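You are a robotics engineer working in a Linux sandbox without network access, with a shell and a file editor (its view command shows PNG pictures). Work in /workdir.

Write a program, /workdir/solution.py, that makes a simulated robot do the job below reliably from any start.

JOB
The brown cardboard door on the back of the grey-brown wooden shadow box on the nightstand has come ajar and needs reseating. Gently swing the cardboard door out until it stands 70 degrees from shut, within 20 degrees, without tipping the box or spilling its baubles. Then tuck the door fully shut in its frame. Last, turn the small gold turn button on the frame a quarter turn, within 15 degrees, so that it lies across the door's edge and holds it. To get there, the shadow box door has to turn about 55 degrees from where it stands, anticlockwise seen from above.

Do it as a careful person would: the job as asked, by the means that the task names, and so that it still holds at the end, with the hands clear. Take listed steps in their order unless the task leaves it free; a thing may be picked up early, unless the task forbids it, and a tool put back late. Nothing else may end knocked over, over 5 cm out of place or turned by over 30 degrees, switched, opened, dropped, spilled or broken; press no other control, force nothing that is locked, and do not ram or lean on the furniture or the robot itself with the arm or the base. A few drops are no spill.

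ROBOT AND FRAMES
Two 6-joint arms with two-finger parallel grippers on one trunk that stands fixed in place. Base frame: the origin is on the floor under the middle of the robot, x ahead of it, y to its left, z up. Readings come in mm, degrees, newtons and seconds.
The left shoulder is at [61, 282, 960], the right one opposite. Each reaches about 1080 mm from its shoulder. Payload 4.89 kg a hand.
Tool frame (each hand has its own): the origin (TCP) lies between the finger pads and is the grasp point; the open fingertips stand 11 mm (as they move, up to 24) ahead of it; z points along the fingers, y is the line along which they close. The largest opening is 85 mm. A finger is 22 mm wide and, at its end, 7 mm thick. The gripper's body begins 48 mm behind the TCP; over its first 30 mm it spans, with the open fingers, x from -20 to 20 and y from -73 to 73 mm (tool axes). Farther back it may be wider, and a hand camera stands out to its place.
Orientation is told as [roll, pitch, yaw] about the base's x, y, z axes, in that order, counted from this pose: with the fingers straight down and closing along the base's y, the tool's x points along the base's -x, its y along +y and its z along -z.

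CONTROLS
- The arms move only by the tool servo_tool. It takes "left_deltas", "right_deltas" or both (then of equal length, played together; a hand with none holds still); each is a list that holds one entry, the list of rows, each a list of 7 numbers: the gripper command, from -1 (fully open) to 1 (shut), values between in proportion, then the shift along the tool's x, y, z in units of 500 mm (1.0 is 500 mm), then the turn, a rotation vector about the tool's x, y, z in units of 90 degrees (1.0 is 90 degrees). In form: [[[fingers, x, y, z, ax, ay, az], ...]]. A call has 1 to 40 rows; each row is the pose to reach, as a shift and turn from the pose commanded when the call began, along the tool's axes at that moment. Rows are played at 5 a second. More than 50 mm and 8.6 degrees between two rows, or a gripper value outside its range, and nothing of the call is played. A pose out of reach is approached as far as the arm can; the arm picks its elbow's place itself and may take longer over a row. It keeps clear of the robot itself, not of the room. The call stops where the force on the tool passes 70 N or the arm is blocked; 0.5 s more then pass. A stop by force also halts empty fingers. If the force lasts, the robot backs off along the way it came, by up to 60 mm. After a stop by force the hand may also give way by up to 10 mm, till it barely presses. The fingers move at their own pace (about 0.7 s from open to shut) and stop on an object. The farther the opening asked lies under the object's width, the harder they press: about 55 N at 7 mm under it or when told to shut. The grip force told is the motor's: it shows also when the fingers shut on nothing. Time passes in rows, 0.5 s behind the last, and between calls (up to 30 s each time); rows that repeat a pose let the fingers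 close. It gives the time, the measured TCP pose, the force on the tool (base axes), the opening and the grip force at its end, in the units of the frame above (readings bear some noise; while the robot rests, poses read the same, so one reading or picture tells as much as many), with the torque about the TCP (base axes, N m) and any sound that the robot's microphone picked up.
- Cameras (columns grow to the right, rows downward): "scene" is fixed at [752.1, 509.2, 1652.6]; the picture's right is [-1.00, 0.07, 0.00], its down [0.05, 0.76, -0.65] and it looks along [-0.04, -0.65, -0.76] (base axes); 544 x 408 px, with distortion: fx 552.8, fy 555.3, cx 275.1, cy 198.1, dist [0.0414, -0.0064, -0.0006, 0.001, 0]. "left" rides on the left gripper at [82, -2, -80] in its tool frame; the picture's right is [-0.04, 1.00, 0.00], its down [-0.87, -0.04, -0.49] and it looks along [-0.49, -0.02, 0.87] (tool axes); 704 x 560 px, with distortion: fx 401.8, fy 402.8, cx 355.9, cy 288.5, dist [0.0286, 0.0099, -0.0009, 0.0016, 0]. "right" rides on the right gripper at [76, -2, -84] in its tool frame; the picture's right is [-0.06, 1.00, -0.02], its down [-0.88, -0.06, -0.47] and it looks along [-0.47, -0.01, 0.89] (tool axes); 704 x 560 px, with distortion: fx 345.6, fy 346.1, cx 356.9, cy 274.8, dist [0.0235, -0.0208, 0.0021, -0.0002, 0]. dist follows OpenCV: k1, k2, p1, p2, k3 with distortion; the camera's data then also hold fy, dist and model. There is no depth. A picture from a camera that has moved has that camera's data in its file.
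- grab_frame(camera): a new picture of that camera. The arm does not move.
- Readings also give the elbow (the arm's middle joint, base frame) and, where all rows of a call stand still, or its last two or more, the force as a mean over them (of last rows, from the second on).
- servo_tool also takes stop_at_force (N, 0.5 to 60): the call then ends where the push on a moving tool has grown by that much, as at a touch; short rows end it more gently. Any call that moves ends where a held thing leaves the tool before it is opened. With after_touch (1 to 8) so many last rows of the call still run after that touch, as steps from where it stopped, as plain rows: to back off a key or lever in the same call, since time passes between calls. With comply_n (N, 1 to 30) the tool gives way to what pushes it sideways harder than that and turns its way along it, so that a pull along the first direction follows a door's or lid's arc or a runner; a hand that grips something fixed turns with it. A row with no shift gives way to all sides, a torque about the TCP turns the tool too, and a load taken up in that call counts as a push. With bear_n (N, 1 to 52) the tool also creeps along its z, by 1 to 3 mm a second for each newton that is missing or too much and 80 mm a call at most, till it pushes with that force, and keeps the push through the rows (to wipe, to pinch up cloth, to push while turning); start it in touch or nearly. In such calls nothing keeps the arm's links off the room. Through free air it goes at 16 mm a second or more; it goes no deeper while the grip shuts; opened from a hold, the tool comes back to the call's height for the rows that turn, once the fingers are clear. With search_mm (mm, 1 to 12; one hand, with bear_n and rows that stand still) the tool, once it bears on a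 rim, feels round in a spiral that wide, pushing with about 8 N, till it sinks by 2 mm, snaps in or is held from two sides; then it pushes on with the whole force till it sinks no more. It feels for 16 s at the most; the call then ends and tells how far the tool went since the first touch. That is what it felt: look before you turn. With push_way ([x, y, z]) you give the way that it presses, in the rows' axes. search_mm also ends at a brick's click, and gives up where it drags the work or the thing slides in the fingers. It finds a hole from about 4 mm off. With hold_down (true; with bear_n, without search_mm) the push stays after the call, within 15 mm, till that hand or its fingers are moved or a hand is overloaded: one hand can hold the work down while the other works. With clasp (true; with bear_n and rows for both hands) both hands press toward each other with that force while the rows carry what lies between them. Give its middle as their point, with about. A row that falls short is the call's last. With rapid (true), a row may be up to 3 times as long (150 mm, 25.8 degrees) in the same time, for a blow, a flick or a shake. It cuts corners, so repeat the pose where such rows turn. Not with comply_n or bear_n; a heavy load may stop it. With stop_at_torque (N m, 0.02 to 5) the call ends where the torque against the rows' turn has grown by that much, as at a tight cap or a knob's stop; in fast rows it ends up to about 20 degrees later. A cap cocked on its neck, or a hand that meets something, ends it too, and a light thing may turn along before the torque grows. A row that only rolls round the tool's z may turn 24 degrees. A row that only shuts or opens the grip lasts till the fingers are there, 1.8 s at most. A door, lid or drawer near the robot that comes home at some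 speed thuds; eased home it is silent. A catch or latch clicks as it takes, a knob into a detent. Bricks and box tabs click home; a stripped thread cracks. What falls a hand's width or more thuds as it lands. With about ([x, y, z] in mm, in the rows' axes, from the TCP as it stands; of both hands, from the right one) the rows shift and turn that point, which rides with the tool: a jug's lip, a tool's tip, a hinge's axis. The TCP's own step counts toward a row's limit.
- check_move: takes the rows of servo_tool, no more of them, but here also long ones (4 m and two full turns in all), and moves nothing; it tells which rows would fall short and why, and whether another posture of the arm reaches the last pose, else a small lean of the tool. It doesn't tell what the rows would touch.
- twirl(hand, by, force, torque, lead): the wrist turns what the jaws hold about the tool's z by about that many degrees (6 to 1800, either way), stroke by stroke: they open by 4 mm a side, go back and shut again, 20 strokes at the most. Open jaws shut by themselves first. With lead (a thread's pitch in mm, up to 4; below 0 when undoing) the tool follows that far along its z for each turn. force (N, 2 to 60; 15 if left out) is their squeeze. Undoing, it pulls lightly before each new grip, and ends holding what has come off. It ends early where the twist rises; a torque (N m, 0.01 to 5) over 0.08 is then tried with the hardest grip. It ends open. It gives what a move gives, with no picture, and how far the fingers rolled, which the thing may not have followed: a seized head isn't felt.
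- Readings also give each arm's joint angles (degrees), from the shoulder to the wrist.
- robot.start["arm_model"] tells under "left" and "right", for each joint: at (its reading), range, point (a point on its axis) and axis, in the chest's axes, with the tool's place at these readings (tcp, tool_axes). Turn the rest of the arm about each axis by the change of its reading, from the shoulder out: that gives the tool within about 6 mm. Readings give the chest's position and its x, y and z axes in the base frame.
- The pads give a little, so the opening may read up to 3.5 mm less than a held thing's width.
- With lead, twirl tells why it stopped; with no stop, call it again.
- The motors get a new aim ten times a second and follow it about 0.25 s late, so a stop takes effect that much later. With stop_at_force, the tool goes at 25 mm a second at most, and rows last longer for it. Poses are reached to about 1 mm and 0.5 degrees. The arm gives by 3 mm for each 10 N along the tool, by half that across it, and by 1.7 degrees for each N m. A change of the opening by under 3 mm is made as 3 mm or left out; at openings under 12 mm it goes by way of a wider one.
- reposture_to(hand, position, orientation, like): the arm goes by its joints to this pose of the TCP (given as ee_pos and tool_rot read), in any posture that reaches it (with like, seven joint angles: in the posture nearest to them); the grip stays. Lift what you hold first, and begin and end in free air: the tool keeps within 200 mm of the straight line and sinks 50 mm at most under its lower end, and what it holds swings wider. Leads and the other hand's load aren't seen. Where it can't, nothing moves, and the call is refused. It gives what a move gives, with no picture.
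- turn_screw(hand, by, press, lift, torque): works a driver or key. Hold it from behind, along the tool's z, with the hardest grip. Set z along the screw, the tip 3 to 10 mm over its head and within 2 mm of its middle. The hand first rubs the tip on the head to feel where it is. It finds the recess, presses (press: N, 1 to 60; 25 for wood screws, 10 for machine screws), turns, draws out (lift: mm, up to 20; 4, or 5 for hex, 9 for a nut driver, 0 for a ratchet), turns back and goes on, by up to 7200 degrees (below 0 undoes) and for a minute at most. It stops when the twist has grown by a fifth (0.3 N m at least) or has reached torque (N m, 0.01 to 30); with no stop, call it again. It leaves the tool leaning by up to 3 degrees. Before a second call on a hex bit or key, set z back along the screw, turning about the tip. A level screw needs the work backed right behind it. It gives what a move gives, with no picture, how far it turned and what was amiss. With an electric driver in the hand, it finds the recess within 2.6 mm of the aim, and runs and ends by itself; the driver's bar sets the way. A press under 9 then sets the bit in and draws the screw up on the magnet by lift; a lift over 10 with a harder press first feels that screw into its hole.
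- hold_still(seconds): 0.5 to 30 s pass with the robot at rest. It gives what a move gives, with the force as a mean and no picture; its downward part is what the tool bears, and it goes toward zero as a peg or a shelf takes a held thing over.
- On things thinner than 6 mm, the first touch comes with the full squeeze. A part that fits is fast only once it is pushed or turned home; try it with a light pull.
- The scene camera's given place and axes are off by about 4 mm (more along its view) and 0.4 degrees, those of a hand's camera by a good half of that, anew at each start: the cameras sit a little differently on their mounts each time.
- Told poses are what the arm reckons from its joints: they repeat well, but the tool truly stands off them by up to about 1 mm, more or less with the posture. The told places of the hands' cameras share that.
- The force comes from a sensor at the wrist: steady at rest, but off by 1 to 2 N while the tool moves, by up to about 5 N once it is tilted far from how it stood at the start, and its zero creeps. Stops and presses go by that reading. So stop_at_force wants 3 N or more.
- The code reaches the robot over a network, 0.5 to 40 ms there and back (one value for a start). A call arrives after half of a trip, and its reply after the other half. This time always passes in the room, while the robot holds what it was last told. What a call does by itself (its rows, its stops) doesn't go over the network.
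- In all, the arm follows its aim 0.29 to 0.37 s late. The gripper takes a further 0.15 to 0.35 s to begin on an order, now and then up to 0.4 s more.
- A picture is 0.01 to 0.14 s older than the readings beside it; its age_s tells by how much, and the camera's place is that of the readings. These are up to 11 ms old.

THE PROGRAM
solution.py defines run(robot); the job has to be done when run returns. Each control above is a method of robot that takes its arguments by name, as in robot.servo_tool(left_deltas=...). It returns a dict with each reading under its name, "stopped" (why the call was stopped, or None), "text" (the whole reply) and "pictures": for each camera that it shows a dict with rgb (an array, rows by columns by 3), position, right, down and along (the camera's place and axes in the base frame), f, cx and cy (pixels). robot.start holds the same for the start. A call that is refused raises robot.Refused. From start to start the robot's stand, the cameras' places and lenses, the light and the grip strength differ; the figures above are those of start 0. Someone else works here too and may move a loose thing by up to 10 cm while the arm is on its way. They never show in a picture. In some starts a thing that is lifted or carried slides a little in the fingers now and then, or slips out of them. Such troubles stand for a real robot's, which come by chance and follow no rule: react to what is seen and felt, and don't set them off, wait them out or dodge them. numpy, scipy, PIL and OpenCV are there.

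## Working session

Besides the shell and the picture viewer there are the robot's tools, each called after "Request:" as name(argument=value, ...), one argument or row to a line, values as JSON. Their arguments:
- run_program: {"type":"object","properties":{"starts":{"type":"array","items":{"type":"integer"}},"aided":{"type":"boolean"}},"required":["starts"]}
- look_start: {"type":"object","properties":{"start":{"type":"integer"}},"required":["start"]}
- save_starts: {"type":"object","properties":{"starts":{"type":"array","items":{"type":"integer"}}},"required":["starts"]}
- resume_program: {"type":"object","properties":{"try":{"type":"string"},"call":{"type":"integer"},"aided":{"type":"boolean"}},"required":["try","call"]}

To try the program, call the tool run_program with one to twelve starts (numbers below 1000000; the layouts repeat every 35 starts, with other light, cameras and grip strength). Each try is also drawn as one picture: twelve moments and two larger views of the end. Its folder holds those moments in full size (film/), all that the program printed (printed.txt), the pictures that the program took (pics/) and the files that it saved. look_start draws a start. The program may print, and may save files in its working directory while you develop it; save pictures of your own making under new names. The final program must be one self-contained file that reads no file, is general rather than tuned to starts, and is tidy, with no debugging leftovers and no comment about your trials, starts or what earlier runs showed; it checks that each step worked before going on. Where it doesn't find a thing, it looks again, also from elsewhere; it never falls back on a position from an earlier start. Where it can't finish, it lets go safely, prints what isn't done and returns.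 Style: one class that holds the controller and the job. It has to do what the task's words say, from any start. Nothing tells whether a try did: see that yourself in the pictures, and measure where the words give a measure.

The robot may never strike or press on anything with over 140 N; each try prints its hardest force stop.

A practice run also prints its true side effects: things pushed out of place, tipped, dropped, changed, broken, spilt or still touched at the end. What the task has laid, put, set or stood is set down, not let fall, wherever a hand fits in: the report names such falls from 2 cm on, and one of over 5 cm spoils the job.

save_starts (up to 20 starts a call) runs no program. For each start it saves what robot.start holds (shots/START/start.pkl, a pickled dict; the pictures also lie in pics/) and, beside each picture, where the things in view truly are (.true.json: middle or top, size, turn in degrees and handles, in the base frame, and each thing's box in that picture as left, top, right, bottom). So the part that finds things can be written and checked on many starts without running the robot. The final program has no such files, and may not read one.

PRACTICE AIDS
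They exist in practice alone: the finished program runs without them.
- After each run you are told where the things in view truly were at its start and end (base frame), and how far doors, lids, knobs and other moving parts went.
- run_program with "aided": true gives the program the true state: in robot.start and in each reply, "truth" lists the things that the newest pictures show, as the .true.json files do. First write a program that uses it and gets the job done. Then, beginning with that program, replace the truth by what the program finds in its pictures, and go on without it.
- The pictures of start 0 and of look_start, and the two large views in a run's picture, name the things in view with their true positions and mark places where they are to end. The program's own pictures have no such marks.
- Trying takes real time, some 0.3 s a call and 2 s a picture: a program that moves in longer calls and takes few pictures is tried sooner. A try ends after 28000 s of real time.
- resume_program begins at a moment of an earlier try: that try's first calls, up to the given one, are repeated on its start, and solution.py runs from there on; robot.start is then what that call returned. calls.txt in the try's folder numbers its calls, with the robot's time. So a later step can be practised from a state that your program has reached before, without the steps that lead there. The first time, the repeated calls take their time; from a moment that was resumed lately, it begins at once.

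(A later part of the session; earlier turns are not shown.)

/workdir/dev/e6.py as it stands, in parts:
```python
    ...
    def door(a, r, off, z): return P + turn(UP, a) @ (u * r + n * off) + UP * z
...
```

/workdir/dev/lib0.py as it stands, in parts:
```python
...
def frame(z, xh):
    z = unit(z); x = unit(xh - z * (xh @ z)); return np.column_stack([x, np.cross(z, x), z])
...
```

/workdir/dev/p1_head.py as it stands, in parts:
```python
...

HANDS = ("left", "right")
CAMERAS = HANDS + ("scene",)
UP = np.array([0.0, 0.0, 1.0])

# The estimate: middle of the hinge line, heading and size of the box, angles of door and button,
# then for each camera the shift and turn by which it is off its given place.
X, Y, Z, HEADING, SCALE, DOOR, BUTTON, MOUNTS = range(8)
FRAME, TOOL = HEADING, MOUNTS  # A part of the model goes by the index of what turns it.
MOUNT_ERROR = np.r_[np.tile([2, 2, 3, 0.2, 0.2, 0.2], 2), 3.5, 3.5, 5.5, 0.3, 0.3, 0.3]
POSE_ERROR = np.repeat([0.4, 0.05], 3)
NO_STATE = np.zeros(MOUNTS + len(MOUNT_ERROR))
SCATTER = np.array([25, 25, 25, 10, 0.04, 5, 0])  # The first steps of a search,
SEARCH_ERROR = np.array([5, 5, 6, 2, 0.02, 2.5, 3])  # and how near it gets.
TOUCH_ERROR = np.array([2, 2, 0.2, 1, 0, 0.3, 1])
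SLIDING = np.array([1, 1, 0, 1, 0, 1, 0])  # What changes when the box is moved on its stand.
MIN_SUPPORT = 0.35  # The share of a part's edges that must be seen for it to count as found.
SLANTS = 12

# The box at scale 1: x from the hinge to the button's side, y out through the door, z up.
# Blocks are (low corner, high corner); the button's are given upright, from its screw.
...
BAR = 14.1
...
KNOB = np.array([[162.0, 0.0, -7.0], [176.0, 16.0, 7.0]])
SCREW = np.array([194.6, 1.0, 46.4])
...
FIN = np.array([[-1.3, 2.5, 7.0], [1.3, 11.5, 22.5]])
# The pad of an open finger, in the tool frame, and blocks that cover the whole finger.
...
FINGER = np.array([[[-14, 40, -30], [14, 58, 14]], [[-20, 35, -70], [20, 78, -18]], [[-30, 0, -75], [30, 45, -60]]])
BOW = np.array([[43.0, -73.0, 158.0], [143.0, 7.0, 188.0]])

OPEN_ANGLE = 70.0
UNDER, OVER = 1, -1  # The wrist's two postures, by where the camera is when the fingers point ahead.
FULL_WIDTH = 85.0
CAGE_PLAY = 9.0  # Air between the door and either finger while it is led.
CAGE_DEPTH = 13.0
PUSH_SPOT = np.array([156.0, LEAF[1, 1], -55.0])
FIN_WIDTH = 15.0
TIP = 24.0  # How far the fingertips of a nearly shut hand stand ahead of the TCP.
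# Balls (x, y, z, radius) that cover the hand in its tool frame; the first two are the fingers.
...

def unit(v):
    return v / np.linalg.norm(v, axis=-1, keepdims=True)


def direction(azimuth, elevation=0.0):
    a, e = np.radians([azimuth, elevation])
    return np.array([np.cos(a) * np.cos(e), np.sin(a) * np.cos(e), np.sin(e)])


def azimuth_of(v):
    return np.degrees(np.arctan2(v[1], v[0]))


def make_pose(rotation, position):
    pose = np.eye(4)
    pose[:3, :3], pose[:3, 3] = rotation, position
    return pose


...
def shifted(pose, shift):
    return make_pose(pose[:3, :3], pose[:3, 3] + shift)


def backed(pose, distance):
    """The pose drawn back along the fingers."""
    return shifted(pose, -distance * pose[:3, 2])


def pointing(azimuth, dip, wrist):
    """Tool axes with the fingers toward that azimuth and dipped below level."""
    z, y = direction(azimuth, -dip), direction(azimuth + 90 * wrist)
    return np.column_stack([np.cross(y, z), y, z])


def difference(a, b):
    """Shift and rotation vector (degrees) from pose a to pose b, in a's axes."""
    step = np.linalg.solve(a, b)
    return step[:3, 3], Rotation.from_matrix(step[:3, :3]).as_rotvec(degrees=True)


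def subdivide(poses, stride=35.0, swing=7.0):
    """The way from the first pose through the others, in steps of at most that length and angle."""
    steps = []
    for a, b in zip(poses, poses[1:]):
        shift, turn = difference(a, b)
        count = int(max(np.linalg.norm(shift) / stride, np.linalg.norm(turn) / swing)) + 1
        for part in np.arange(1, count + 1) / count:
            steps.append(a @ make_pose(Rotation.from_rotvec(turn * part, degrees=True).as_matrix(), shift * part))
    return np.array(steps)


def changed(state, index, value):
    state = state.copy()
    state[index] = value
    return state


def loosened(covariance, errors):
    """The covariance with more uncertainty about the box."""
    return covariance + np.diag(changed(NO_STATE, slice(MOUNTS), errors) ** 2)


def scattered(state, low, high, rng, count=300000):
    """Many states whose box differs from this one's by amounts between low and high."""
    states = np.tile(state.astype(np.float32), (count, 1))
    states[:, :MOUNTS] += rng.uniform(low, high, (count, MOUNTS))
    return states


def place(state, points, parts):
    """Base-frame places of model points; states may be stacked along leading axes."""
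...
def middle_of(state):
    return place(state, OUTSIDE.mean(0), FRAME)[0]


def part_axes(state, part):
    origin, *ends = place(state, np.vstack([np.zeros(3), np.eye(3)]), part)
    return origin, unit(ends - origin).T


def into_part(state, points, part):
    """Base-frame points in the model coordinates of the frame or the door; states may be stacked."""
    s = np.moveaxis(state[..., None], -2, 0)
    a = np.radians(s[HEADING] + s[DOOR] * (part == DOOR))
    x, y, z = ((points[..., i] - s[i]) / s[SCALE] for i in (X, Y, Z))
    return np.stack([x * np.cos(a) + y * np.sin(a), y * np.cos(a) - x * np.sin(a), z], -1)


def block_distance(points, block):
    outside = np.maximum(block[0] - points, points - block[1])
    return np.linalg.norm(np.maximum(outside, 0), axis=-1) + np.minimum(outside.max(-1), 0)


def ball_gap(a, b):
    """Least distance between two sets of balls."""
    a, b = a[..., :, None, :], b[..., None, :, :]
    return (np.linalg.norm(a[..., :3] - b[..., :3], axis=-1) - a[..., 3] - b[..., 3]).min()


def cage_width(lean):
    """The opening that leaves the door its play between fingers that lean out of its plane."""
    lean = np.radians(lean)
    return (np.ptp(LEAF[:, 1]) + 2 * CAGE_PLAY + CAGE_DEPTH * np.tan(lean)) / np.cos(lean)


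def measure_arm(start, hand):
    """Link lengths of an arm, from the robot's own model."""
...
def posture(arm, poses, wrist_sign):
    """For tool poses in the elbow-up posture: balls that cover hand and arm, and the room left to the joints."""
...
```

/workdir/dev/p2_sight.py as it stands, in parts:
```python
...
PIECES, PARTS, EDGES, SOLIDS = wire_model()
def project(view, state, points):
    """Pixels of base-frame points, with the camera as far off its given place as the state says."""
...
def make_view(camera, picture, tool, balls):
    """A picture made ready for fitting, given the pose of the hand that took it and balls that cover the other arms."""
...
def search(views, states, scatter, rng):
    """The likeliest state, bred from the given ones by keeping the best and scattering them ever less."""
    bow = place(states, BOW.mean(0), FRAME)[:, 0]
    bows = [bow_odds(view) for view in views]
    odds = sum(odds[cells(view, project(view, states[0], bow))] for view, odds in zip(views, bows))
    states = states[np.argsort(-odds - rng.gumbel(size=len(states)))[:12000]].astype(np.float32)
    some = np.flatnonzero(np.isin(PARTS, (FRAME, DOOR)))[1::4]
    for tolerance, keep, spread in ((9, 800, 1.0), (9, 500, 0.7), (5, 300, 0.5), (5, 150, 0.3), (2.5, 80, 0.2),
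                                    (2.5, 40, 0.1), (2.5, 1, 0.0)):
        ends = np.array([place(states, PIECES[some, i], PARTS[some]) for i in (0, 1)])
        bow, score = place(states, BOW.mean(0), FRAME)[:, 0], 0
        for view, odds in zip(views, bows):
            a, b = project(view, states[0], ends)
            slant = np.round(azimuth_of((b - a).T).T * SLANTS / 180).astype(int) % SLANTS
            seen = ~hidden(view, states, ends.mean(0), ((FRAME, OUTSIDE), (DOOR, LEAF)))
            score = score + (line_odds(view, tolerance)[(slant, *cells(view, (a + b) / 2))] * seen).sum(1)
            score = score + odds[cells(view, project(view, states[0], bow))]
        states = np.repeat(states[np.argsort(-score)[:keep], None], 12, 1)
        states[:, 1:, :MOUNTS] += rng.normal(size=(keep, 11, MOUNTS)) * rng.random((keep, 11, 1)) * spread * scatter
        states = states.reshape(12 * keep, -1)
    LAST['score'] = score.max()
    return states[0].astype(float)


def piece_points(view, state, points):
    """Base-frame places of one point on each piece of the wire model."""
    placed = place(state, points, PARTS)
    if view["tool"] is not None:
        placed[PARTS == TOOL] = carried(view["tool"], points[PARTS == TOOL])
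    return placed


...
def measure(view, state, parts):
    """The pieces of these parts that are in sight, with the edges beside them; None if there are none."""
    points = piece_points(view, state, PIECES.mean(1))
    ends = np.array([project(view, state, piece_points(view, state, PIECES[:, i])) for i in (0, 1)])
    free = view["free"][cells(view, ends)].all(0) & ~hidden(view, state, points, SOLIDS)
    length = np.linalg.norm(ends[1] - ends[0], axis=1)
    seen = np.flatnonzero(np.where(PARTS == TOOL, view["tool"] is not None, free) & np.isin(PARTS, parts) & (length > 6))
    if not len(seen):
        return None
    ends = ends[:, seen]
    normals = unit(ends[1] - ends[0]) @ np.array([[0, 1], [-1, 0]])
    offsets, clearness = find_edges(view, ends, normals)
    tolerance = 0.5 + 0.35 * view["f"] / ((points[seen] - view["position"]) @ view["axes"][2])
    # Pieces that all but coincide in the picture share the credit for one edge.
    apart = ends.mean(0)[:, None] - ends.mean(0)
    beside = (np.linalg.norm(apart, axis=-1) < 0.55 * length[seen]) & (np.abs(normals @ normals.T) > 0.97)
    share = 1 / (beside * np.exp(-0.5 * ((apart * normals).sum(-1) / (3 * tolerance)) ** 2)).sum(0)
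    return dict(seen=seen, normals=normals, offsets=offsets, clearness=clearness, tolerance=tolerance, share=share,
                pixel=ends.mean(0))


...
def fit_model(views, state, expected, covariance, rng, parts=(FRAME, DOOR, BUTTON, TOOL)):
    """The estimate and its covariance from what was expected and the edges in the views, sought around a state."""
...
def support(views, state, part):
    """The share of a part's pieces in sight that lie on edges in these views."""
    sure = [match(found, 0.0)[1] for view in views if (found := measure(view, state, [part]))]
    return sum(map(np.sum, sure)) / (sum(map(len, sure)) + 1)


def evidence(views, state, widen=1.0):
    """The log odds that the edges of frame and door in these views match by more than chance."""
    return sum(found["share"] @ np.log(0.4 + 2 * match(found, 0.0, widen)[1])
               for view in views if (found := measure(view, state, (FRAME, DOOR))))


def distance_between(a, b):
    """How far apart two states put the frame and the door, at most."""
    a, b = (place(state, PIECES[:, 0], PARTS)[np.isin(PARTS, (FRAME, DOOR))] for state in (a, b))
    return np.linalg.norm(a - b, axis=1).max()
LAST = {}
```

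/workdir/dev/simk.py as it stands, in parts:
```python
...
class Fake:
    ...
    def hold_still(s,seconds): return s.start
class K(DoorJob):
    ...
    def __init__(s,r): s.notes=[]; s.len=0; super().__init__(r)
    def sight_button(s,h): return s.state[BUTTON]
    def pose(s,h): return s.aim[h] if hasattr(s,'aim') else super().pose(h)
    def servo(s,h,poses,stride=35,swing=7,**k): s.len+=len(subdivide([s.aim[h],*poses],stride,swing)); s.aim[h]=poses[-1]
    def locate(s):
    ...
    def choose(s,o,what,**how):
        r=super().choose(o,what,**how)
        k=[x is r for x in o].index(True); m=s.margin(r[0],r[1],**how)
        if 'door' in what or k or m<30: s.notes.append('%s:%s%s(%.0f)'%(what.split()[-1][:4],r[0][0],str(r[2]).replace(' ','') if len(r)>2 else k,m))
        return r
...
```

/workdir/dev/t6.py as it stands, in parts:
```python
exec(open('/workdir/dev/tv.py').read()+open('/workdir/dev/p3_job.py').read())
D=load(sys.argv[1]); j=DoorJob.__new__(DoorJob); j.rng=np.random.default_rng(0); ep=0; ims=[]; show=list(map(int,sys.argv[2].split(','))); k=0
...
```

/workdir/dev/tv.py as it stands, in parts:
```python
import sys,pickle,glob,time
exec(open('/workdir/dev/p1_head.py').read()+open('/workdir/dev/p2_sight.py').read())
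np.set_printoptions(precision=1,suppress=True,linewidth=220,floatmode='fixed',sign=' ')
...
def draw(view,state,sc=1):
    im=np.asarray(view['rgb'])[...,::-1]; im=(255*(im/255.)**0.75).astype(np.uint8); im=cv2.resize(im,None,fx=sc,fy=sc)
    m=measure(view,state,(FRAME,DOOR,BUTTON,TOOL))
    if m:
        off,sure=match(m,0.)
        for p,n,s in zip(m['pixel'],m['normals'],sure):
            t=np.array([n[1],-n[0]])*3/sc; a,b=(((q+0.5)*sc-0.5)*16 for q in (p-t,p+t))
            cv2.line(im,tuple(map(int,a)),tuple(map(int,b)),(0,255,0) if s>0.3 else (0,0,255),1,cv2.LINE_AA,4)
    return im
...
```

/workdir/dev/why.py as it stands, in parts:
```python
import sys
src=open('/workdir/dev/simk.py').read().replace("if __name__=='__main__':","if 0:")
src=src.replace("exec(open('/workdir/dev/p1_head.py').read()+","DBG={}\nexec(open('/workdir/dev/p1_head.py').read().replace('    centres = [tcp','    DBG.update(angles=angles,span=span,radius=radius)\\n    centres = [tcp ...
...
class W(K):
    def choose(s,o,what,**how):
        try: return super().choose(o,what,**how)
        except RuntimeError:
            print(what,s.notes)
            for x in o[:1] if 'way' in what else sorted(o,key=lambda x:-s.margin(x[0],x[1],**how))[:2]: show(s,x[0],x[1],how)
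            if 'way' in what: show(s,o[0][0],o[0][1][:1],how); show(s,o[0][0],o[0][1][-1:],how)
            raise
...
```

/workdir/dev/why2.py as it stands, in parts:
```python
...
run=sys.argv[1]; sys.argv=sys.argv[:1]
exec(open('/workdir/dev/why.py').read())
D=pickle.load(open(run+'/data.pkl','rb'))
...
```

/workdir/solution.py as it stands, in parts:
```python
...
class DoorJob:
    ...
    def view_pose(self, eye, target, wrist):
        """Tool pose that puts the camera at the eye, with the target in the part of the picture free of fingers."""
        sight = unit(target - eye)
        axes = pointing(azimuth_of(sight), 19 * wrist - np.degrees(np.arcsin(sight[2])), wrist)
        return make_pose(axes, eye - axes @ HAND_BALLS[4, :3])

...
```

View /workdir/pics/m.png

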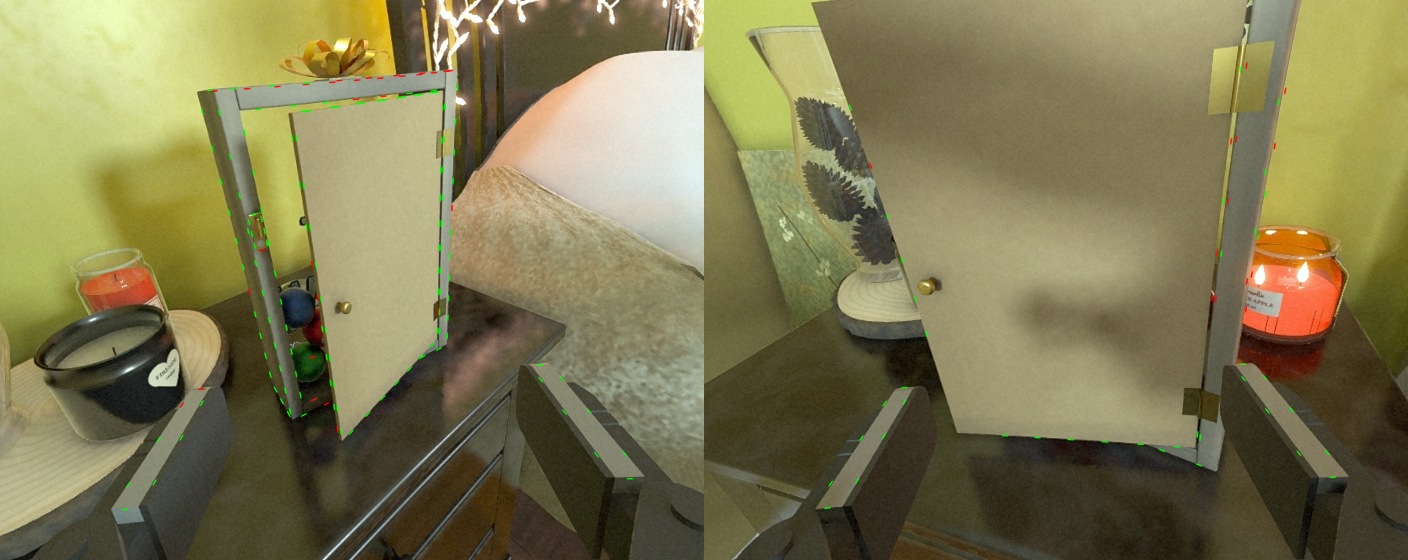

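```bash
cd /workdir; cp dev/p3_job.py dev/p3_old.py; cat > dev/p3_job.py <<'E'


class DoorJob:
    """The controller and the job. A step that cannot be done raises RuntimeError."""

    def __init__(self, robot):
        self.robot = robot
        self.readings = robot.start
        self.arms = {hand: measure_arm(robot.start, hand) for hand in HANDS}
        self.aim = {hand: self.pose(hand) for hand in HANDS}
        self.width = dict.fromkeys(HANDS, FULL_WIDTH)
        self.wrist = dict.fromkeys(HANDS, UNDER)
        self.safe_height = max(pose[2, 3] for pose in self.aim.values()) + 100
        self.busy = None  # The hand that works; the other one stands by and watches.
        self.way_out = None  # While that hand is at the box: the opening with which it can draw back.
        self.rng = np.random.default_rng(0)
        self.state = self.covariance = None
        self.prior = None  # The state and its covariance as expected after the last touch,
        self.views = []  # and all views taken since.
        self.to_do = ["swinging the door out", "shutting the door", "turning the button"]

    # Moving

    def pose(self, hand):
        turn = Rotation.from_euler("xyz", self.readings[f"{hand}_tool_rot"], degrees=True).as_matrix()
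        return make_pose(turn @ FINGERS_DOWN, self.readings[f"{hand}_ee_pos"])

    def balls(self, hand):
        return posture(self.arms[hand], self.pose(hand)[None], self.wrist[hand])[0][0]

    def servo(self, hand, poses, stride=35.0, **stops):
        """Lead a hand through the poses and let it settle. Returns why it did not get there, or None."""
        steps = subdivide([self.aim[hand], *poses, poses[-1], poses[-1]], stride)
        fingers = 1 - 2 * self.width[hand] / FULL_WIDTH
        for batch in np.array_split(steps, (len(steps) + 39) // 40):
            moves = [difference(self.aim[hand], step) for step in batch]
            rows = [[fingers, *(shift / 500).tolist(), *(turn / 90).tolist()] for shift, turn in moves]
            self.readings = self.robot.servo_tool(**{f"{hand}_deltas": [rows]}, **stops)
            miss, twist = map(np.linalg.norm, difference(batch[-1], self.pose(hand)))
            trouble = self.readings["stopped"] or ("it fell short" if miss > 12 or twist > 5 else None)
            # Short moves add up exactly; after a long one the reading tells the aim better.
            far = np.linalg.norm(moves[-1][0]) > 80
            self.aim[hand] = self.pose(hand) if trouble or far else batch[-1]
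            if trouble:
                return trouble
        return None

    def move(self, hand, poses, stride=35.0):
        trouble = self.servo(hand, poses, stride)
        if trouble:
            raise RuntimeError(f"the {hand} hand was stopped: {trouble}")

    def set_fingers(self, hand, width):
        if width != self.width[hand]:
            self.width[hand] = width
            self.servo(hand, [self.aim[hand]] * 4)

    def let_go(self):
        """If the working hand is at the box, loosen its fingers and draw it straight back."""
        if self.way_out is not None:
            self.set_fingers(self.busy, self.way_out)
            self.way_out = None
            self.servo(self.busy, [backed(self.aim[self.busy], STAND_OFF)], 10)

    def margin(self, hand, poses, touching=False, wrist=None, state=None):
        """Least room on a way: to the joints' limits, the robot itself, the box and what may stand around it."""
        balls, room = posture(self.arms[hand], subdivide([poses[0], *poses]), wrist or self.wrist[hand])
        other = self.balls(HANDS[hand == "left"])
        room = min(room, ball_gap(balls, other) - 20, ball_gap(balls[:, :8], balls[:, -13:]) + 10)
        state = self.state if state is None else state
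        if state is None:
            return room
        if touching:
            balls = balls[:, 2:]
        for part, block in KEEP_OUT:
            distance = block_distance(into_part(state, balls[..., :3], part), block) * state[SCALE]
            room = min(room, (distance - balls[..., 3]).min() + 10)
        return room

    def choose(self, options, what, least=10.0, **how):
        """Of options (hand, poses, ...), the first that leaves ample room, else the roomiest that is possible."""
        best = None
        for option in options:
            room = self.margin(option[0], option[1], **how)
            if room > 35:
                return option
            if room > least:
                best, least = option, room + 2
        if best is None:
            raise RuntimeError(f"there is no room for {what}")
        return best

    def travel(self, hand, goal):
        """Go through free air to a pose: straight, or drawn back, or over the top."""
        start = self.aim[hand]
        ways = []
        for lift, back in itertools.product((0.0, 0.5, 1.0), (0, 60, 130)):
            vias = [backed(start, back), backed(goal, back)]
            vias = [shifted(via, UP * lift * max(self.safe_height - via[2, 3], 0)) for via in vias]
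            ways += [(hand, [start, *between, goal]) for between in (vias[1:], vias[:1], vias)]
        way = self.choose(ways, f"the {hand} hand's way", least=min(self.margin(hand, [start]) - 2, 0))[1]
        self.move(hand, way[1:])

    def lookouts(self, hand, target, wrist):
        """Options for a hand high on its own side, with its camera on the target."""
        base = self.arms[hand]["base"]
        angles = (35, 45, 25) if wrist == UNDER else (-10, 0, -20)
        options = []
        for rise, outward, reach in itertools.product((50, -30), angles, (420, 480, 360)):
            eye = base + reach * direction(azimuth_of(target - base) + outward * np.sign(base[Y]))
            options.append((hand, [view_pose(changed(eye, Z, self.safe_height + rise), target, wrist)]))
        return options

    def stand_by(self, hand, target):
        goal = self.choose(self.lookouts(hand, target, self.wrist[hand]), "a look from above")[1][0]
        if self.state is None:
            self.move(hand, [changed(self.aim[hand], (Z, 3), goal[Z, 3])])
        self.travel(hand, goal)

    def engage(self, hand):
        """Make a hand the working one; the one that worked so far stands by."""
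        if self.busy not in (None, hand):
            self.stand_by(self.busy, middle_of(self.state))
        self.busy = hand

    def turn_wrist_over(self, hand):
        """Change to the posture in which a level hand carries its wrist and camera high above the nightstand."""
        for _, (goal,) in self.lookouts(hand, middle_of(self.state), OVER):
            if self.margin(hand, [goal], wrist=OVER) < 20:
                continue
            pan, lift, _, bend, _, yaw, _ = self.readings[f"{hand}_joint angles"]
            turn = Rotation.from_matrix(goal[:3, :3] @ FINGERS_DOWN).as_euler("xyz", degrees=True)
            try:
                self.readings = self.robot.reposture_to(
                    hand=hand, position=goal[:3, 3].tolist(), orientation=turn.tolist(),
                    like=[pan, lift, 0.0, bend, 0.0, -abs(yaw), 0.0])
            except self.robot.Refused:
                continue
            self.aim[hand] = self.pose(hand)
            if self.readings[f"{hand}_joint angles"][5] < 0:
                self.wrist[hand] = OVER
                return
        raise RuntimeError(f"the {hand} wrist cannot be turned over")

    # Seeing

    def view(self, camera, reply=None):
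        picture = (reply or self.robot.grab_frame(camera=camera))["pictures"][camera]
        arms = np.vstack([self.balls(hand) for hand in HANDS if hand != camera])
        return make_view(camera, picture, self.pose(camera) if camera in HANDS else None, arms)

    def calibrate(self, views):
        """How far the hands' cameras are off their given places, from where they see the open fingers."""
        state, covariance = changed(NO_STATE, SCALE, 1.0), np.diag(np.r_[SEARCH_ERROR, MOUNT_ERROR] ** 2)
        for view in views:
            along = np.r_[view["axes"] @ view["tool"][:3, Z], 0, 0, 0]
            guesses = [changed(state, view["mount"], depth * along) for depth in range(-9, 10, 3)]
            fits = [fit_model([view], guess, state, covariance, self.rng, [TOOL]) for guess in guesses]
            state, covariance = max(fits, key=lambda fit: support([view], fit[0], TOOL))
        return state, covariance

    def find(self, views, states, scatter, covariance):
        """The state that explains the views best: search among those states, then try every angle of the door."""
        rough = search(views, states, scatter, self.rng)
        state = fit_model(views, rough, rough, covariance, self.rng)[0]
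        state[DOOR] = max(range(110), key=lambda angle: evidence(views, changed(state, DOOR, angle), 2.0))
        return fit_model(views, state, with_box(rough, state), covariance, self.rng)[0]

    def refit(self, state):
        self.state, self.covariance = fit_model(self.views, state, *self.prior, self.rng)

    def in_sight(self, views):
        return min(support(views, self.state, part) for part in (FRAME, DOOR)) > MIN_SUPPORT \
            and evidence(views, self.state) > MIN_EVIDENCE * len(views)

    def locate(self):
        """Find the box anywhere before the robot, turning the hands' cameras to the likeliest place."""
        views = [self.view(camera, self.robot.start) for camera in CAMERAS]
        mounts, covariance = self.calibrate(views[:2])
        states = scattered(mounts, *WORKPLACE, self.rng, 300000)
        states[:, HEADING] += azimuth_of(states.T) + 90
        target = middle_of(search(views, states, SCATTER, self.rng))
        for elsewhere in ((0, 0, 0), (0, 0, 0), (0, 250, 0), (0, -250, 0), (-200, 0, 0)):
            for hand in HANDS:
                self.stand_by(hand, target + elsewhere)
            self.views = views = views[-3:] + [self.view(camera) for camera in CAMERAS]
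            found = self.find(views, states, SCATTER, covariance)
            self.prior = with_box(mounts, found), covariance
            self.refit(found)
            if self.in_sight(views) and np.linalg.norm(middle_of(found) - target) < 150:
                return
            target, self.state = middle_of(found), None
        raise RuntimeError("the shadow box is not to be seen")

    def update(self, fresh):
        """Refine the estimate by fresh views, or replace it if they show box or door elsewhere."""
        known, covariance = self.state, loosened(self.covariance, SEARCH_ERROR * SLIDING)
        self.views = self.views + fresh
        self.refit(known)
        states = scattered(changed(known, DOOR, 0), *NEARBY, self.rng, 60000)
        rival = self.find(fresh, states, SCATTER * SLIDING, covariance)
        if evidence(fresh, rival) > 1.4 * max(evidence(fresh, self.state), 0) + 8:
            self.views, self.prior = fresh, (with_box(known, rival), covariance)
            self.refit(rival)
        return self.in_sight(fresh)

    def look(self):
        """Bring the estimate up to date. If the box is not to be seen, look again from farther off."""
        self.set_fingers(self.busy, FULL_WIDTH)
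        for cameras in (HANDS, CAMERAS, CAMERAS):
            known = self.state, self.covariance, self.prior, self.views
            if self.update([self.view(camera) for camera in cameras]):
                return
            self.state, self.covariance, self.prior, self.views = known
            self.stand_by(self.busy, middle_of(self.state) + self.rng.uniform(-60, 60, 3))
        raise RuntimeError("the shadow box is lost from sight")

    def expect(self, part, angle, error):
        """Begin afresh after a touch, which should have turned a part to that angle and may have nudged the box."""
        self.state, self.views = changed(self.state, part, angle), []
        self.prior = self.state, loosened(self.covariance, changed(TOUCH_ERROR, part, error))

    def approach(self, goal):
        """Go to the pose that goal() gives and look from there, until the box is where it was taken to be."""
        for _ in range(4):
            self.travel(self.busy, goal())
            self.look()
            shift, turn = map(np.linalg.norm, difference(self.aim[self.busy], goal()))
            if shift < 10 and turn < 5:
                return
        raise RuntimeError("the hand does not get in line with the box")

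    def inspect(self):
        """Look at the door's face, if possible from the side on which its edge stands out."""
        target, outward = place(self.state, LEAF.mean(0), FRAME)[0], self.state[HEADING] + 90
        spots = itertools.product((-30, -15, 0, 15, 30), (28, 45), (380, 320, 260))
        options = [(self.busy, [view_pose(target + distance * direction(outward + aside, rise), target, OVER)])
                   for aside, rise, distance in spots]
        self.travel(self.busy, self.choose(options, "a close look")[1][0])
        self.look()

    def sight_button(self):
        """Look closely at the button and measure its angle afresh."""
        for distance in (STAND_OFF, 35, 90):
            self.approach(lambda: self.pinch_pose(0, distance))
            close = [view for view in self.views if view["camera"] == self.busy][-1:]
            angle = max(range(-20, 121, 3), key=lambda a: support(close, changed(self.state, BUTTON, a), BUTTON))
            self.prior = changed(self.prior[0], BUTTON, angle), loosened(self.prior[1], 4 * np.eye(MOUNTS)[BUTTON])
            self.refit(changed(self.state, BUTTON, angle))
            if support(close, self.state, BUTTON) > MIN_SUPPORT:
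                return self.state[BUTTON]
        raise RuntimeError("the turn button is not to be seen")

    # The job

    def tip_pose(self, part, angle, point, axes):
        """Tool pose with the fingertips at a point of a part turned to that angle; the axes are the part's own."""
        state = changed(self.state, part, angle)
        return backed(make_pose(part_axes(state, part) @ axes, place(state, point, part)[0]), TIP)

    def cage_pose(self, angle, dip, lean, stand_off=0.0):
        """The fingers astride the door's top edge near its free corner, the hand leaning out of the door's plane."""
        tilt = Rotation.from_euler("x", -lean, degrees=True).as_matrix()
        sin, tan = np.sin(np.radians(lean)), np.tan(np.radians(lean))
        inset = np.array([14, CAGE_DEPTH * tan / 2, CAGE_DEPTH + cage_width(lean) * sin / 2]) / self.state[SCALE]
        corner = changed(LEAF[1], Y, LEAF[:, Y].mean())
        return backed(self.tip_pose(DOOR, angle, corner - inset, tilt @ pointing(180, dip, UNDER)), stand_off)

    def push_pose(self, angle, stand_off=0.0):
        """The shut fingers' upper edge on the door, below the knob, where a push does not tip the box."""
        spot = place(changed(self.state, DOOR, angle), PUSH_SPOT, DOOR)[0]
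        axes = pointing(self.state[HEADING] - 90, 12, OVER)
        return backed(make_pose(axes, spot - PAD[1, X] * axes[:, X]), TIP + stand_off)

    def pinch_pose(self, angle, stand_off=0.0):
        """The fingers on either side of the button's fin, their tips just clear of its plate."""
        return backed(self.tip_pose(BUTTON, angle, PINCH_SPOT, pointing(-90, 0, OVER)), stand_off)

    def swing_door(self, goal):
        """Lead the door to an angle, loosely between the fingers, so that no force is put on the box."""
        for _ in range(3):
            arc = np.linspace(self.state[DOOR], goal, 8)
            way = [(arc[0], STAND_OFF), *((angle, 0) for angle in arc), (goal, STAND_OFF)]
            holds = itertools.product((10, 25, 38, 48), sorted(HANDS, key=lambda h: h != self.busy), (70, 55, 85))
            options = [(hand, [self.cage_pose(angle, dip, lean, off) for angle, off in way], dip, lean)
                       for lean, hand, dip in holds]
            hand, _, dip, lean = self.choose(options, "swinging the door", touching=True)
            self.engage(hand)
            self.approach(lambda: self.cage_pose(self.state[DOOR], dip, lean, STAND_OFF))
            self.way_out = cage_width(lean)
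            self.set_fingers(hand, cage_width(lean))
            begin = self.state[DOOR]
            if not self.servo(hand, [self.cage_pose(begin, dip, lean, off) for off in (45, 0)], 8, stop_at_force=6):
                play = np.degrees(CAGE_PLAY / (LEAF[1, X] * self.state[SCALE]))
                arc = np.linspace(begin, goal + play * np.sign(goal - begin), 30)
                self.move(hand, [self.cage_pose(angle, dip, lean) for angle in (*arc, arc[-1], goal)])
            self.let_go()
            self.expect(DOOR, goal, 3.0)
            self.look()
            if abs(self.state[DOOR] - goal) < 7:
                return
        raise RuntimeError(f"the door stands at {self.state[DOOR]:.0f} degrees instead of {goal:.0f}")

    def face_door(self):
        """Bring the hand that best reaches the door's face and the button before them."""
        self.engage(None)
        way = [self.push_pose(self.state[DOOR], 50), self.push_pose(0, STAND_OFF)]
        way += [self.pinch_pose(angle, off) for angle, off in ((90, 100), (90, 0), (0, 0), (0, 90))]
        hands = sorted(HANDS, key=lambda hand: -posture(self.arms[hand], np.array(way), OVER)[1])
        self.engage(self.choose([(hand, way) for hand in hands], "working on the door's face",
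                                touching=True, wrist=OVER, state=changed(self.state, DOOR, 0))[0])
        self.turn_wrist_over(self.busy)
        self.inspect()

    def push_shut(self, beyond):
        """Ease the door home with the fingertips, going so far beyond flush. Returns whether it is shut."""
        self.approach(lambda: self.push_pose(self.state[DOOR], 50))
        self.way_out = 0.0
        self.set_fingers(self.busy, 0.0)
        home = -np.degrees(beyond / (PUSH_SPOT[X] * self.state[SCALE]))
        self.move(self.busy, [self.push_pose(angle) for angle in np.linspace(max(self.state[DOOR], 0) + 4, 3, 4)], 6)
        self.move(self.busy, [self.push_pose(angle) for angle in (home, home, home, 1)], 1)
        self.let_go()
        self.expect(DOOR, 0.0, 0.5)
        self.inspect()
        return self.state[DOOR] < FLUSH

    def turn_button(self):
        """Pinch the button's fin and roll the hand about the screw, since a push would slide the box instead.

        Returns whether the button lies across the shut door.
        """
        hand = self.busy
        self.sight_button()
        self.approach(lambda: self.pinch_pose(self.state[BUTTON], 40))
        self.way_out = FIN_OPENING
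        self.set_fingers(hand, FIN_OPENING)
        begin = self.state[BUTTON]
        if not self.servo(hand, [self.pinch_pose(begin, 15), self.pinch_pose(begin)], 4, stop_at_force=6):
            self.set_fingers(hand, 0.0)
            if 0.5 < self.readings[f"{hand}_width"] < 5:
                # The turn ends just short of the button's stop, against which it would tilt the box.
                self.servo(hand, [self.pinch_pose(angle) for angle in np.linspace(begin, 2, 36)], stop_at_torque=0.5)
        self.let_go()
        self.expect(BUTTON, 0.0, 3.0)
        return abs(self.sight_button()) < 8 and self.state[DOOR] < FLUSH

    def work(self):
        self.locate()
        self.swing_door(OPEN_ANGLE)
        self.readings = self.robot.hold_still(seconds=1.5)
        self.to_do = ["shutting the door", "turning the button"]
        # The fingers no longer fit behind the door below this angle; from there it is pushed.
        self.swing_door(21.0)
        self.face_door()
        for beyond in (2.0, 3.0, 4.0):
            if not self.push_shut(beyond):
                continue
            self.to_do = ["turning the button"]
            if self.turn_button():
                self.to_do = ["raising the hand"]
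                self.engage(None)
                return
        raise RuntimeError("it has not worked in three attempts")


def run(robot):
    job = DoorJob(robot)
    try:
        job.work()
    except (RuntimeError, robot.Refused) as trouble:
        job.let_go()
        print(f"Not done: {', '.join(job.to_do)} ({trouble}).")
    else:
        print("The door was swung out and is shut, and the button lies across its edge.")
E
python3 - <<'E'
s=open('/workdir/dev/p1_head.py').read()
a=s.index('HANDS = ('); b=s.index('def unit(')
s=s[:a]+'''HANDS = ("left", "right")
CAMERAS = HANDS + ("scene",)
UP = np.array([0.0, 0.0, 1.0])

# The state: middle of the hinge line, heading and size of the box, angles of door and button,
# then for each camera the shift and turn by which it is off its given place.
X, Y, Z, HEADING, SCALE, DOOR, BUTTON, MOUNTS = range(8)
FRAME, TOOL = HEADING, MOUNTS  # A part of the model goes by the index of what turns it.
NO_STATE = np.zeros(MOUNTS + 6 * len(CAMERAS))

# The box at scale 1: x from the hinge to the button's side, y out through the door, z up.
# Blocks are (low corner, high corner); the button's plate is given upright, from its screw.
OUTSIDE = np.array([[-16.5, -66.4, -157.9], [201.5, 0.4, 157.9]])
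BAR = 14.1
LEAF = np.array([[-0.4, -4.1, -142.3], [185.8, -0.2, 142.3]])
KNOB = np.array([[162.0, 0.0, -7.0], [176.0, 16.0, 7.0]])
BOW = np.array([[43.0, -73.0, 158.0], [143.0, 7.0, 188.0]])
SCREW = np.array([194.6, 1.0, 46.4])
PLATE = np.array([[-5.2, 0.3, -6.2], [5.2, 2.4, 24.6]])
KEEP_OUT = [
    (FRAME, OUTSIDE), (FRAME, BOW), (DOOR, LEAF), (DOOR, KNOB),
    (FRAME, np.array([[-2000, -2000, -2000], [2000, 2000, -158]])),  # The nightstand.
    (FRAME, np.array([[-2000, -2000, -2000], [2000, -66, 188]])),  # What stands behind the box,
    (FRAME, np.array([[370, -2000, -2000], [600, 120, 188]])),  # and beside it.
    (FRAME, np.array([[-600, -2000, -2000], [-60, 480, 45]])),  # The bed.
]

# Searching and fitting. Ranges and errors are given for each entry of the state.
WORKPLACE = (350, -650, 650, -75, -0.14, 5, 90), (1250, 650, 1100, 75, 0.12, 30, 90)
NEARBY = (-130, -130, 0, -35, 0, 0, 0), (130, 130, 0, 35, 0, 100, 0)
SCATTER = np.array([25, 25, 25, 10, 0.04, 8, 0])
SLIDING = np.array([1, 1, 0, 1, 0, 1, 0])  # What may change when the box is moved on the nightstand.
SEARCH_ERROR = np.array([5, 5, 6, 2, 0.02, 2.5, 3])
TOUCH_ERROR = np.array([2, 2, 0.2, 1, 0, 0.3, 1])
MOUNT_ERROR = np.array([2, 2, 3, 0.2, 0.2, 0.2] * 2 + [3.5, 3.5, 5.5, 0.3, 0.3, 0.3])
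POSE_ERROR = np.repeat([0.4, 0.05], 3)
MIN_SUPPORT = 0.33
MIN_EVIDENCE = 8.0
SLANTS = 12

# The hands.
FINGERS_DOWN = np.diag([-1.0, 1.0, -1.0])
UNDER, OVER = 1, -1  # The wrist's two postures, by where the camera is when the fingers point ahead.
FULL_WIDTH = 85.0
TIP = 24.0  # How far the fingertips of a nearly shut hand stand ahead of the TCP.
# In the tool frame: the pad of an open finger, and blocks that cover what the camera sees of that half of the hand.
PAD = np.array([[-11.0, 44.0, -26.4], [11.0, 49.2, 7.8]])
FINGER = np.array([[[-14, 40, -30], [14, 58, 14]], [[-20, 35, -70], [20, 78, -18]], [[-30, 0, -75], [30, 45, -60]]])
CAMERA_SPOT = np.array([80.0, 0.0, -85.0])
# Balls (x, y, z, radius) that cover the hand; the first two are the fingers.
HAND_BALLS = np.array([[0, 0, 10, 18], [0, 0, -20, 30], [0, 28, -65, 32], [0, -28, -65, 32], [*CAMERA_SPOT, 32],
                       [0, 0, -110, 42], [-50, 0, -125, 32], [0, 0, -155, 42], [0, 0, -200, 42], [0, 0, -250, 52]])

# The job.
OPEN_ANGLE = 70.0
FLUSH = 1.5  # A door seen at less than this lies in its frame.
STAND_OFF = 60.0
CAGE_PLAY = 9.0  # Air between the door and either finger while it is led.
CAGE_DEPTH = 13.0
PUSH_SPOT = np.array([156.0, 0.0, -55.0])
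PINCH_SPOT = np.array([0.0, 5.3, 14.8])
FIN_OPENING = 15.0


'''+s[b:]
s=s.replace('''def subdivide(poses, stride=35.0, swing=7.0):''','''def view_pose(eye, target, wrist):
    """Tool pose that puts the camera at the eye, with the target in the part of the picture free of fingers."""
    sight = unit(target - eye)
    axes = pointing(azimuth_of(sight), 19 * wrist - np.degrees(np.arcsin(sight[2])), wrist)
    return make_pose(axes, eye - axes @ CAMERA_SPOT)


def subdivide(poses, stride=35.0, swing=7.0):''')
s=s.replace("    return origin, unit(ends - origin).T","    return unit(ends - origin).T").replace("rng, count=300000)","rng, count)")
s=s.replace('''def loosened(''','''def with_box(state, other):
    """This state's cameras with the other one's box."""
    return changed(state, slice(MOUNTS), other[:MOUNTS])


def loosened(''').replace("np.diag(changed(NO_STATE, slice(MOUNTS), errors) ** 2)","np.diag(with_box(NO_STATE, errors) ** 2)")
s=s.replace('''def changed(state, index, value):
    state = state.copy()
    state[index] = value
    return state''','''def changed(array, index, value):
    array = array.copy()
    array[index] = value
    return array''')
open('/workdir/dev/p1_head.py','w').write(s)
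s=open('/workdir/dev/p2_sight.py').read()
s=s.replace("    LAST['score'] = score.max()\n","").replace("LAST = {}\n","")
s=s.replace("    states = states[np.argsort(-odds - rng.gumbel(size=len(states)))[:12000]].astype(np.float32)\n","    states = np.vstack([states[:10000], states[np.argsort(-odds - rng.gumbel(size=len(states)))[:10000]]])\n")
s=s.replace("share=share,\n                pixel=ends.mean(0))","share=share)")
open('/workdir/dev/p2_sight.py','w').write(s)
s=open('/workdir/dev/tv.py').read()
s=s.replace("m['pixel']","project(view,state,piece_points(view,state,PIECES.mean(1)))[m['seen']]"); open('/workdir/dev/tv.py','w').write(s)
s=open('/workdir/dev/simk.py').read()
s=s.replace("def sight_button(s,h): return s.state[BUTTON]","def sight_button(s): s.approach(lambda:s.pinch_pose(0,60)); s.readings=dict(s.readings,left_width=2,right_width=2); return s.state[BUTTON]").replace("stride=35,swing=7,**k): s.len+=len(subdivide([s.aim[h],*poses],stride,swing))","stride=35,**k): s.len+=len(subdivide([s.aim[h],*poses],stride))").replace("r=super().choose(o,what,**how)\n","r=super().choose(o,what,**how); how.pop('least',0)\n")
open('/workdir/dev/simk.py','w').write(s)
s=open('/workdir/dev/why.py').read()
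s=s.replace("            print(what,s.notes)","            print(what,s.notes); how.pop('least',0)"); open('/workdir/dev/why.py','w').write(s)
E
cat > dev/logged.py <<'E'


import pickle, time
np.set_printoptions(precision=1, suppress=True, linewidth=200)
_Base = DoorJob
class DoorJob(_Base):
    """Logs pictures, moves and (if given) truth; the truth is never used for control."""
    def __init__(self, robot):
        super().__init__(robot); self.log = []; self.truth = {}; self.moves = []; self.epoch = 0; self.nlook = 1; self.notes = []; self.expects = []
        self.note(robot.start)
    def note(self, r):
        for t in r.get('truth') or []: self.truth[t['name']] = t
    def true_state(self):
        if not self.truth: return NO_STATE if self.state is None else self.state
        d, b = self.truth['shadow box door'], self.truth['shadow box turn button']
        v = np.array(b['pivot']) - d['pivot']; x = self.truth.get('shadow box')
        return np.r_[d['pivot'], azimuth_of(v) - 0.3, x['size'][2] / 316 if x else np.hypot(*v[:2]) / 194.6, d['now'], b['now'], np.zeros(18)]
    def view(self, c, reply=None):
        r = reply or self.robot.grab_frame(camera=c); self.note(r)
        self.log.append(dict(cam=c, pic=r['pictures'][c], tag='start' if reply else self.nlook, epoch=self.epoch, truth=dict(self.truth), readings={k: v for k, v in self.readings.items() if k.startswith(('left', 'right', 'chest', 'arm_', 'time'))}))
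        return super().view(c, r)
    def in_sight(self, V):
        ok = super().in_sight(V); self.nlook += 1; self.log[-1]['est'] = self.state
        self.notes.append('%.1f:%.0f%s%s' % (distance_between(self.state, self.true_state()), evidence(V, self.state), '' if ok else 'LOST', '!' if self.views is V and self.nlook > 2 else ''))
        return ok
    def expect(self, *a): self.epoch += 1; self.expects.append(a); super().expect(*a)
    def servo(self, hand, poses, *a, **k):
        a0 = self.aim[hand]
        t = super().servo(hand, poses, *a, **k); self.note(self.readings); r = self.readings
        self.moves.append(dict(hand=hand, poses=[a0, *poses], got=self.pose(hand), F=r[hand + '_wrist_force'], T=r[hand + '_ft_torque'], w=r[hand + '_width'], q=r[hand + '_joint angles'], t=r['time_s'], state=self.true_state()[:7], est=self.state, stop=t, text=r['text']))
        if t: print('STOP', t)
        return t
    def work(self):
        t = time.process_time()
        try: super().work()
        finally:
            pickle.dump(dict(log=self.log, moves=self.moves, truth=self.truth, expects=self.expects), open('data.pkl', 'wb'))
            print(' '.join(self.notes), 'cpu %.0f' % (time.process_time() - t))
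E
cat dev/p1_head.py dev/p2_sight.py dev/p3_job.py dev/logged.py > solution.py; python3 dev/simk.py 1 > /tmp/o.txt; cut -c1-130 /tmp/o.txt | grep -E "FAIL|\([12]?[0-9]\)|rror"; wc -l /tmp/o.txt solution.py; awk 'length>120' dev/p1_head.py dev/p2_sight.py dev/p3_job.py
```

```text
11  362 door:l70(36) door:l55(25) face:l0(31) look:l6(54) look:l6(54) 
20  328 door:l70(46) way:l0(17) door:l70(44) abov:l6(44) face:r0(48) look:r1(40) look:r1(40) 
23  328 door:l70(45) door:l70(43) face:r0(22) look:r14(42) look:r14(42) 
   35 /tmp/o.txt
  913 solution.py
  948 total
        lines = np.concatenate([np.zeros((0, 2, 2))] + [found.reshape(-1, 2, 2) for found in lines if found is not None])
    seen = np.flatnonzero(np.where(PARTS == TOOL, view["tool"] is not None, free) & np.isin(PARTS, parts) & (length > 6))
```

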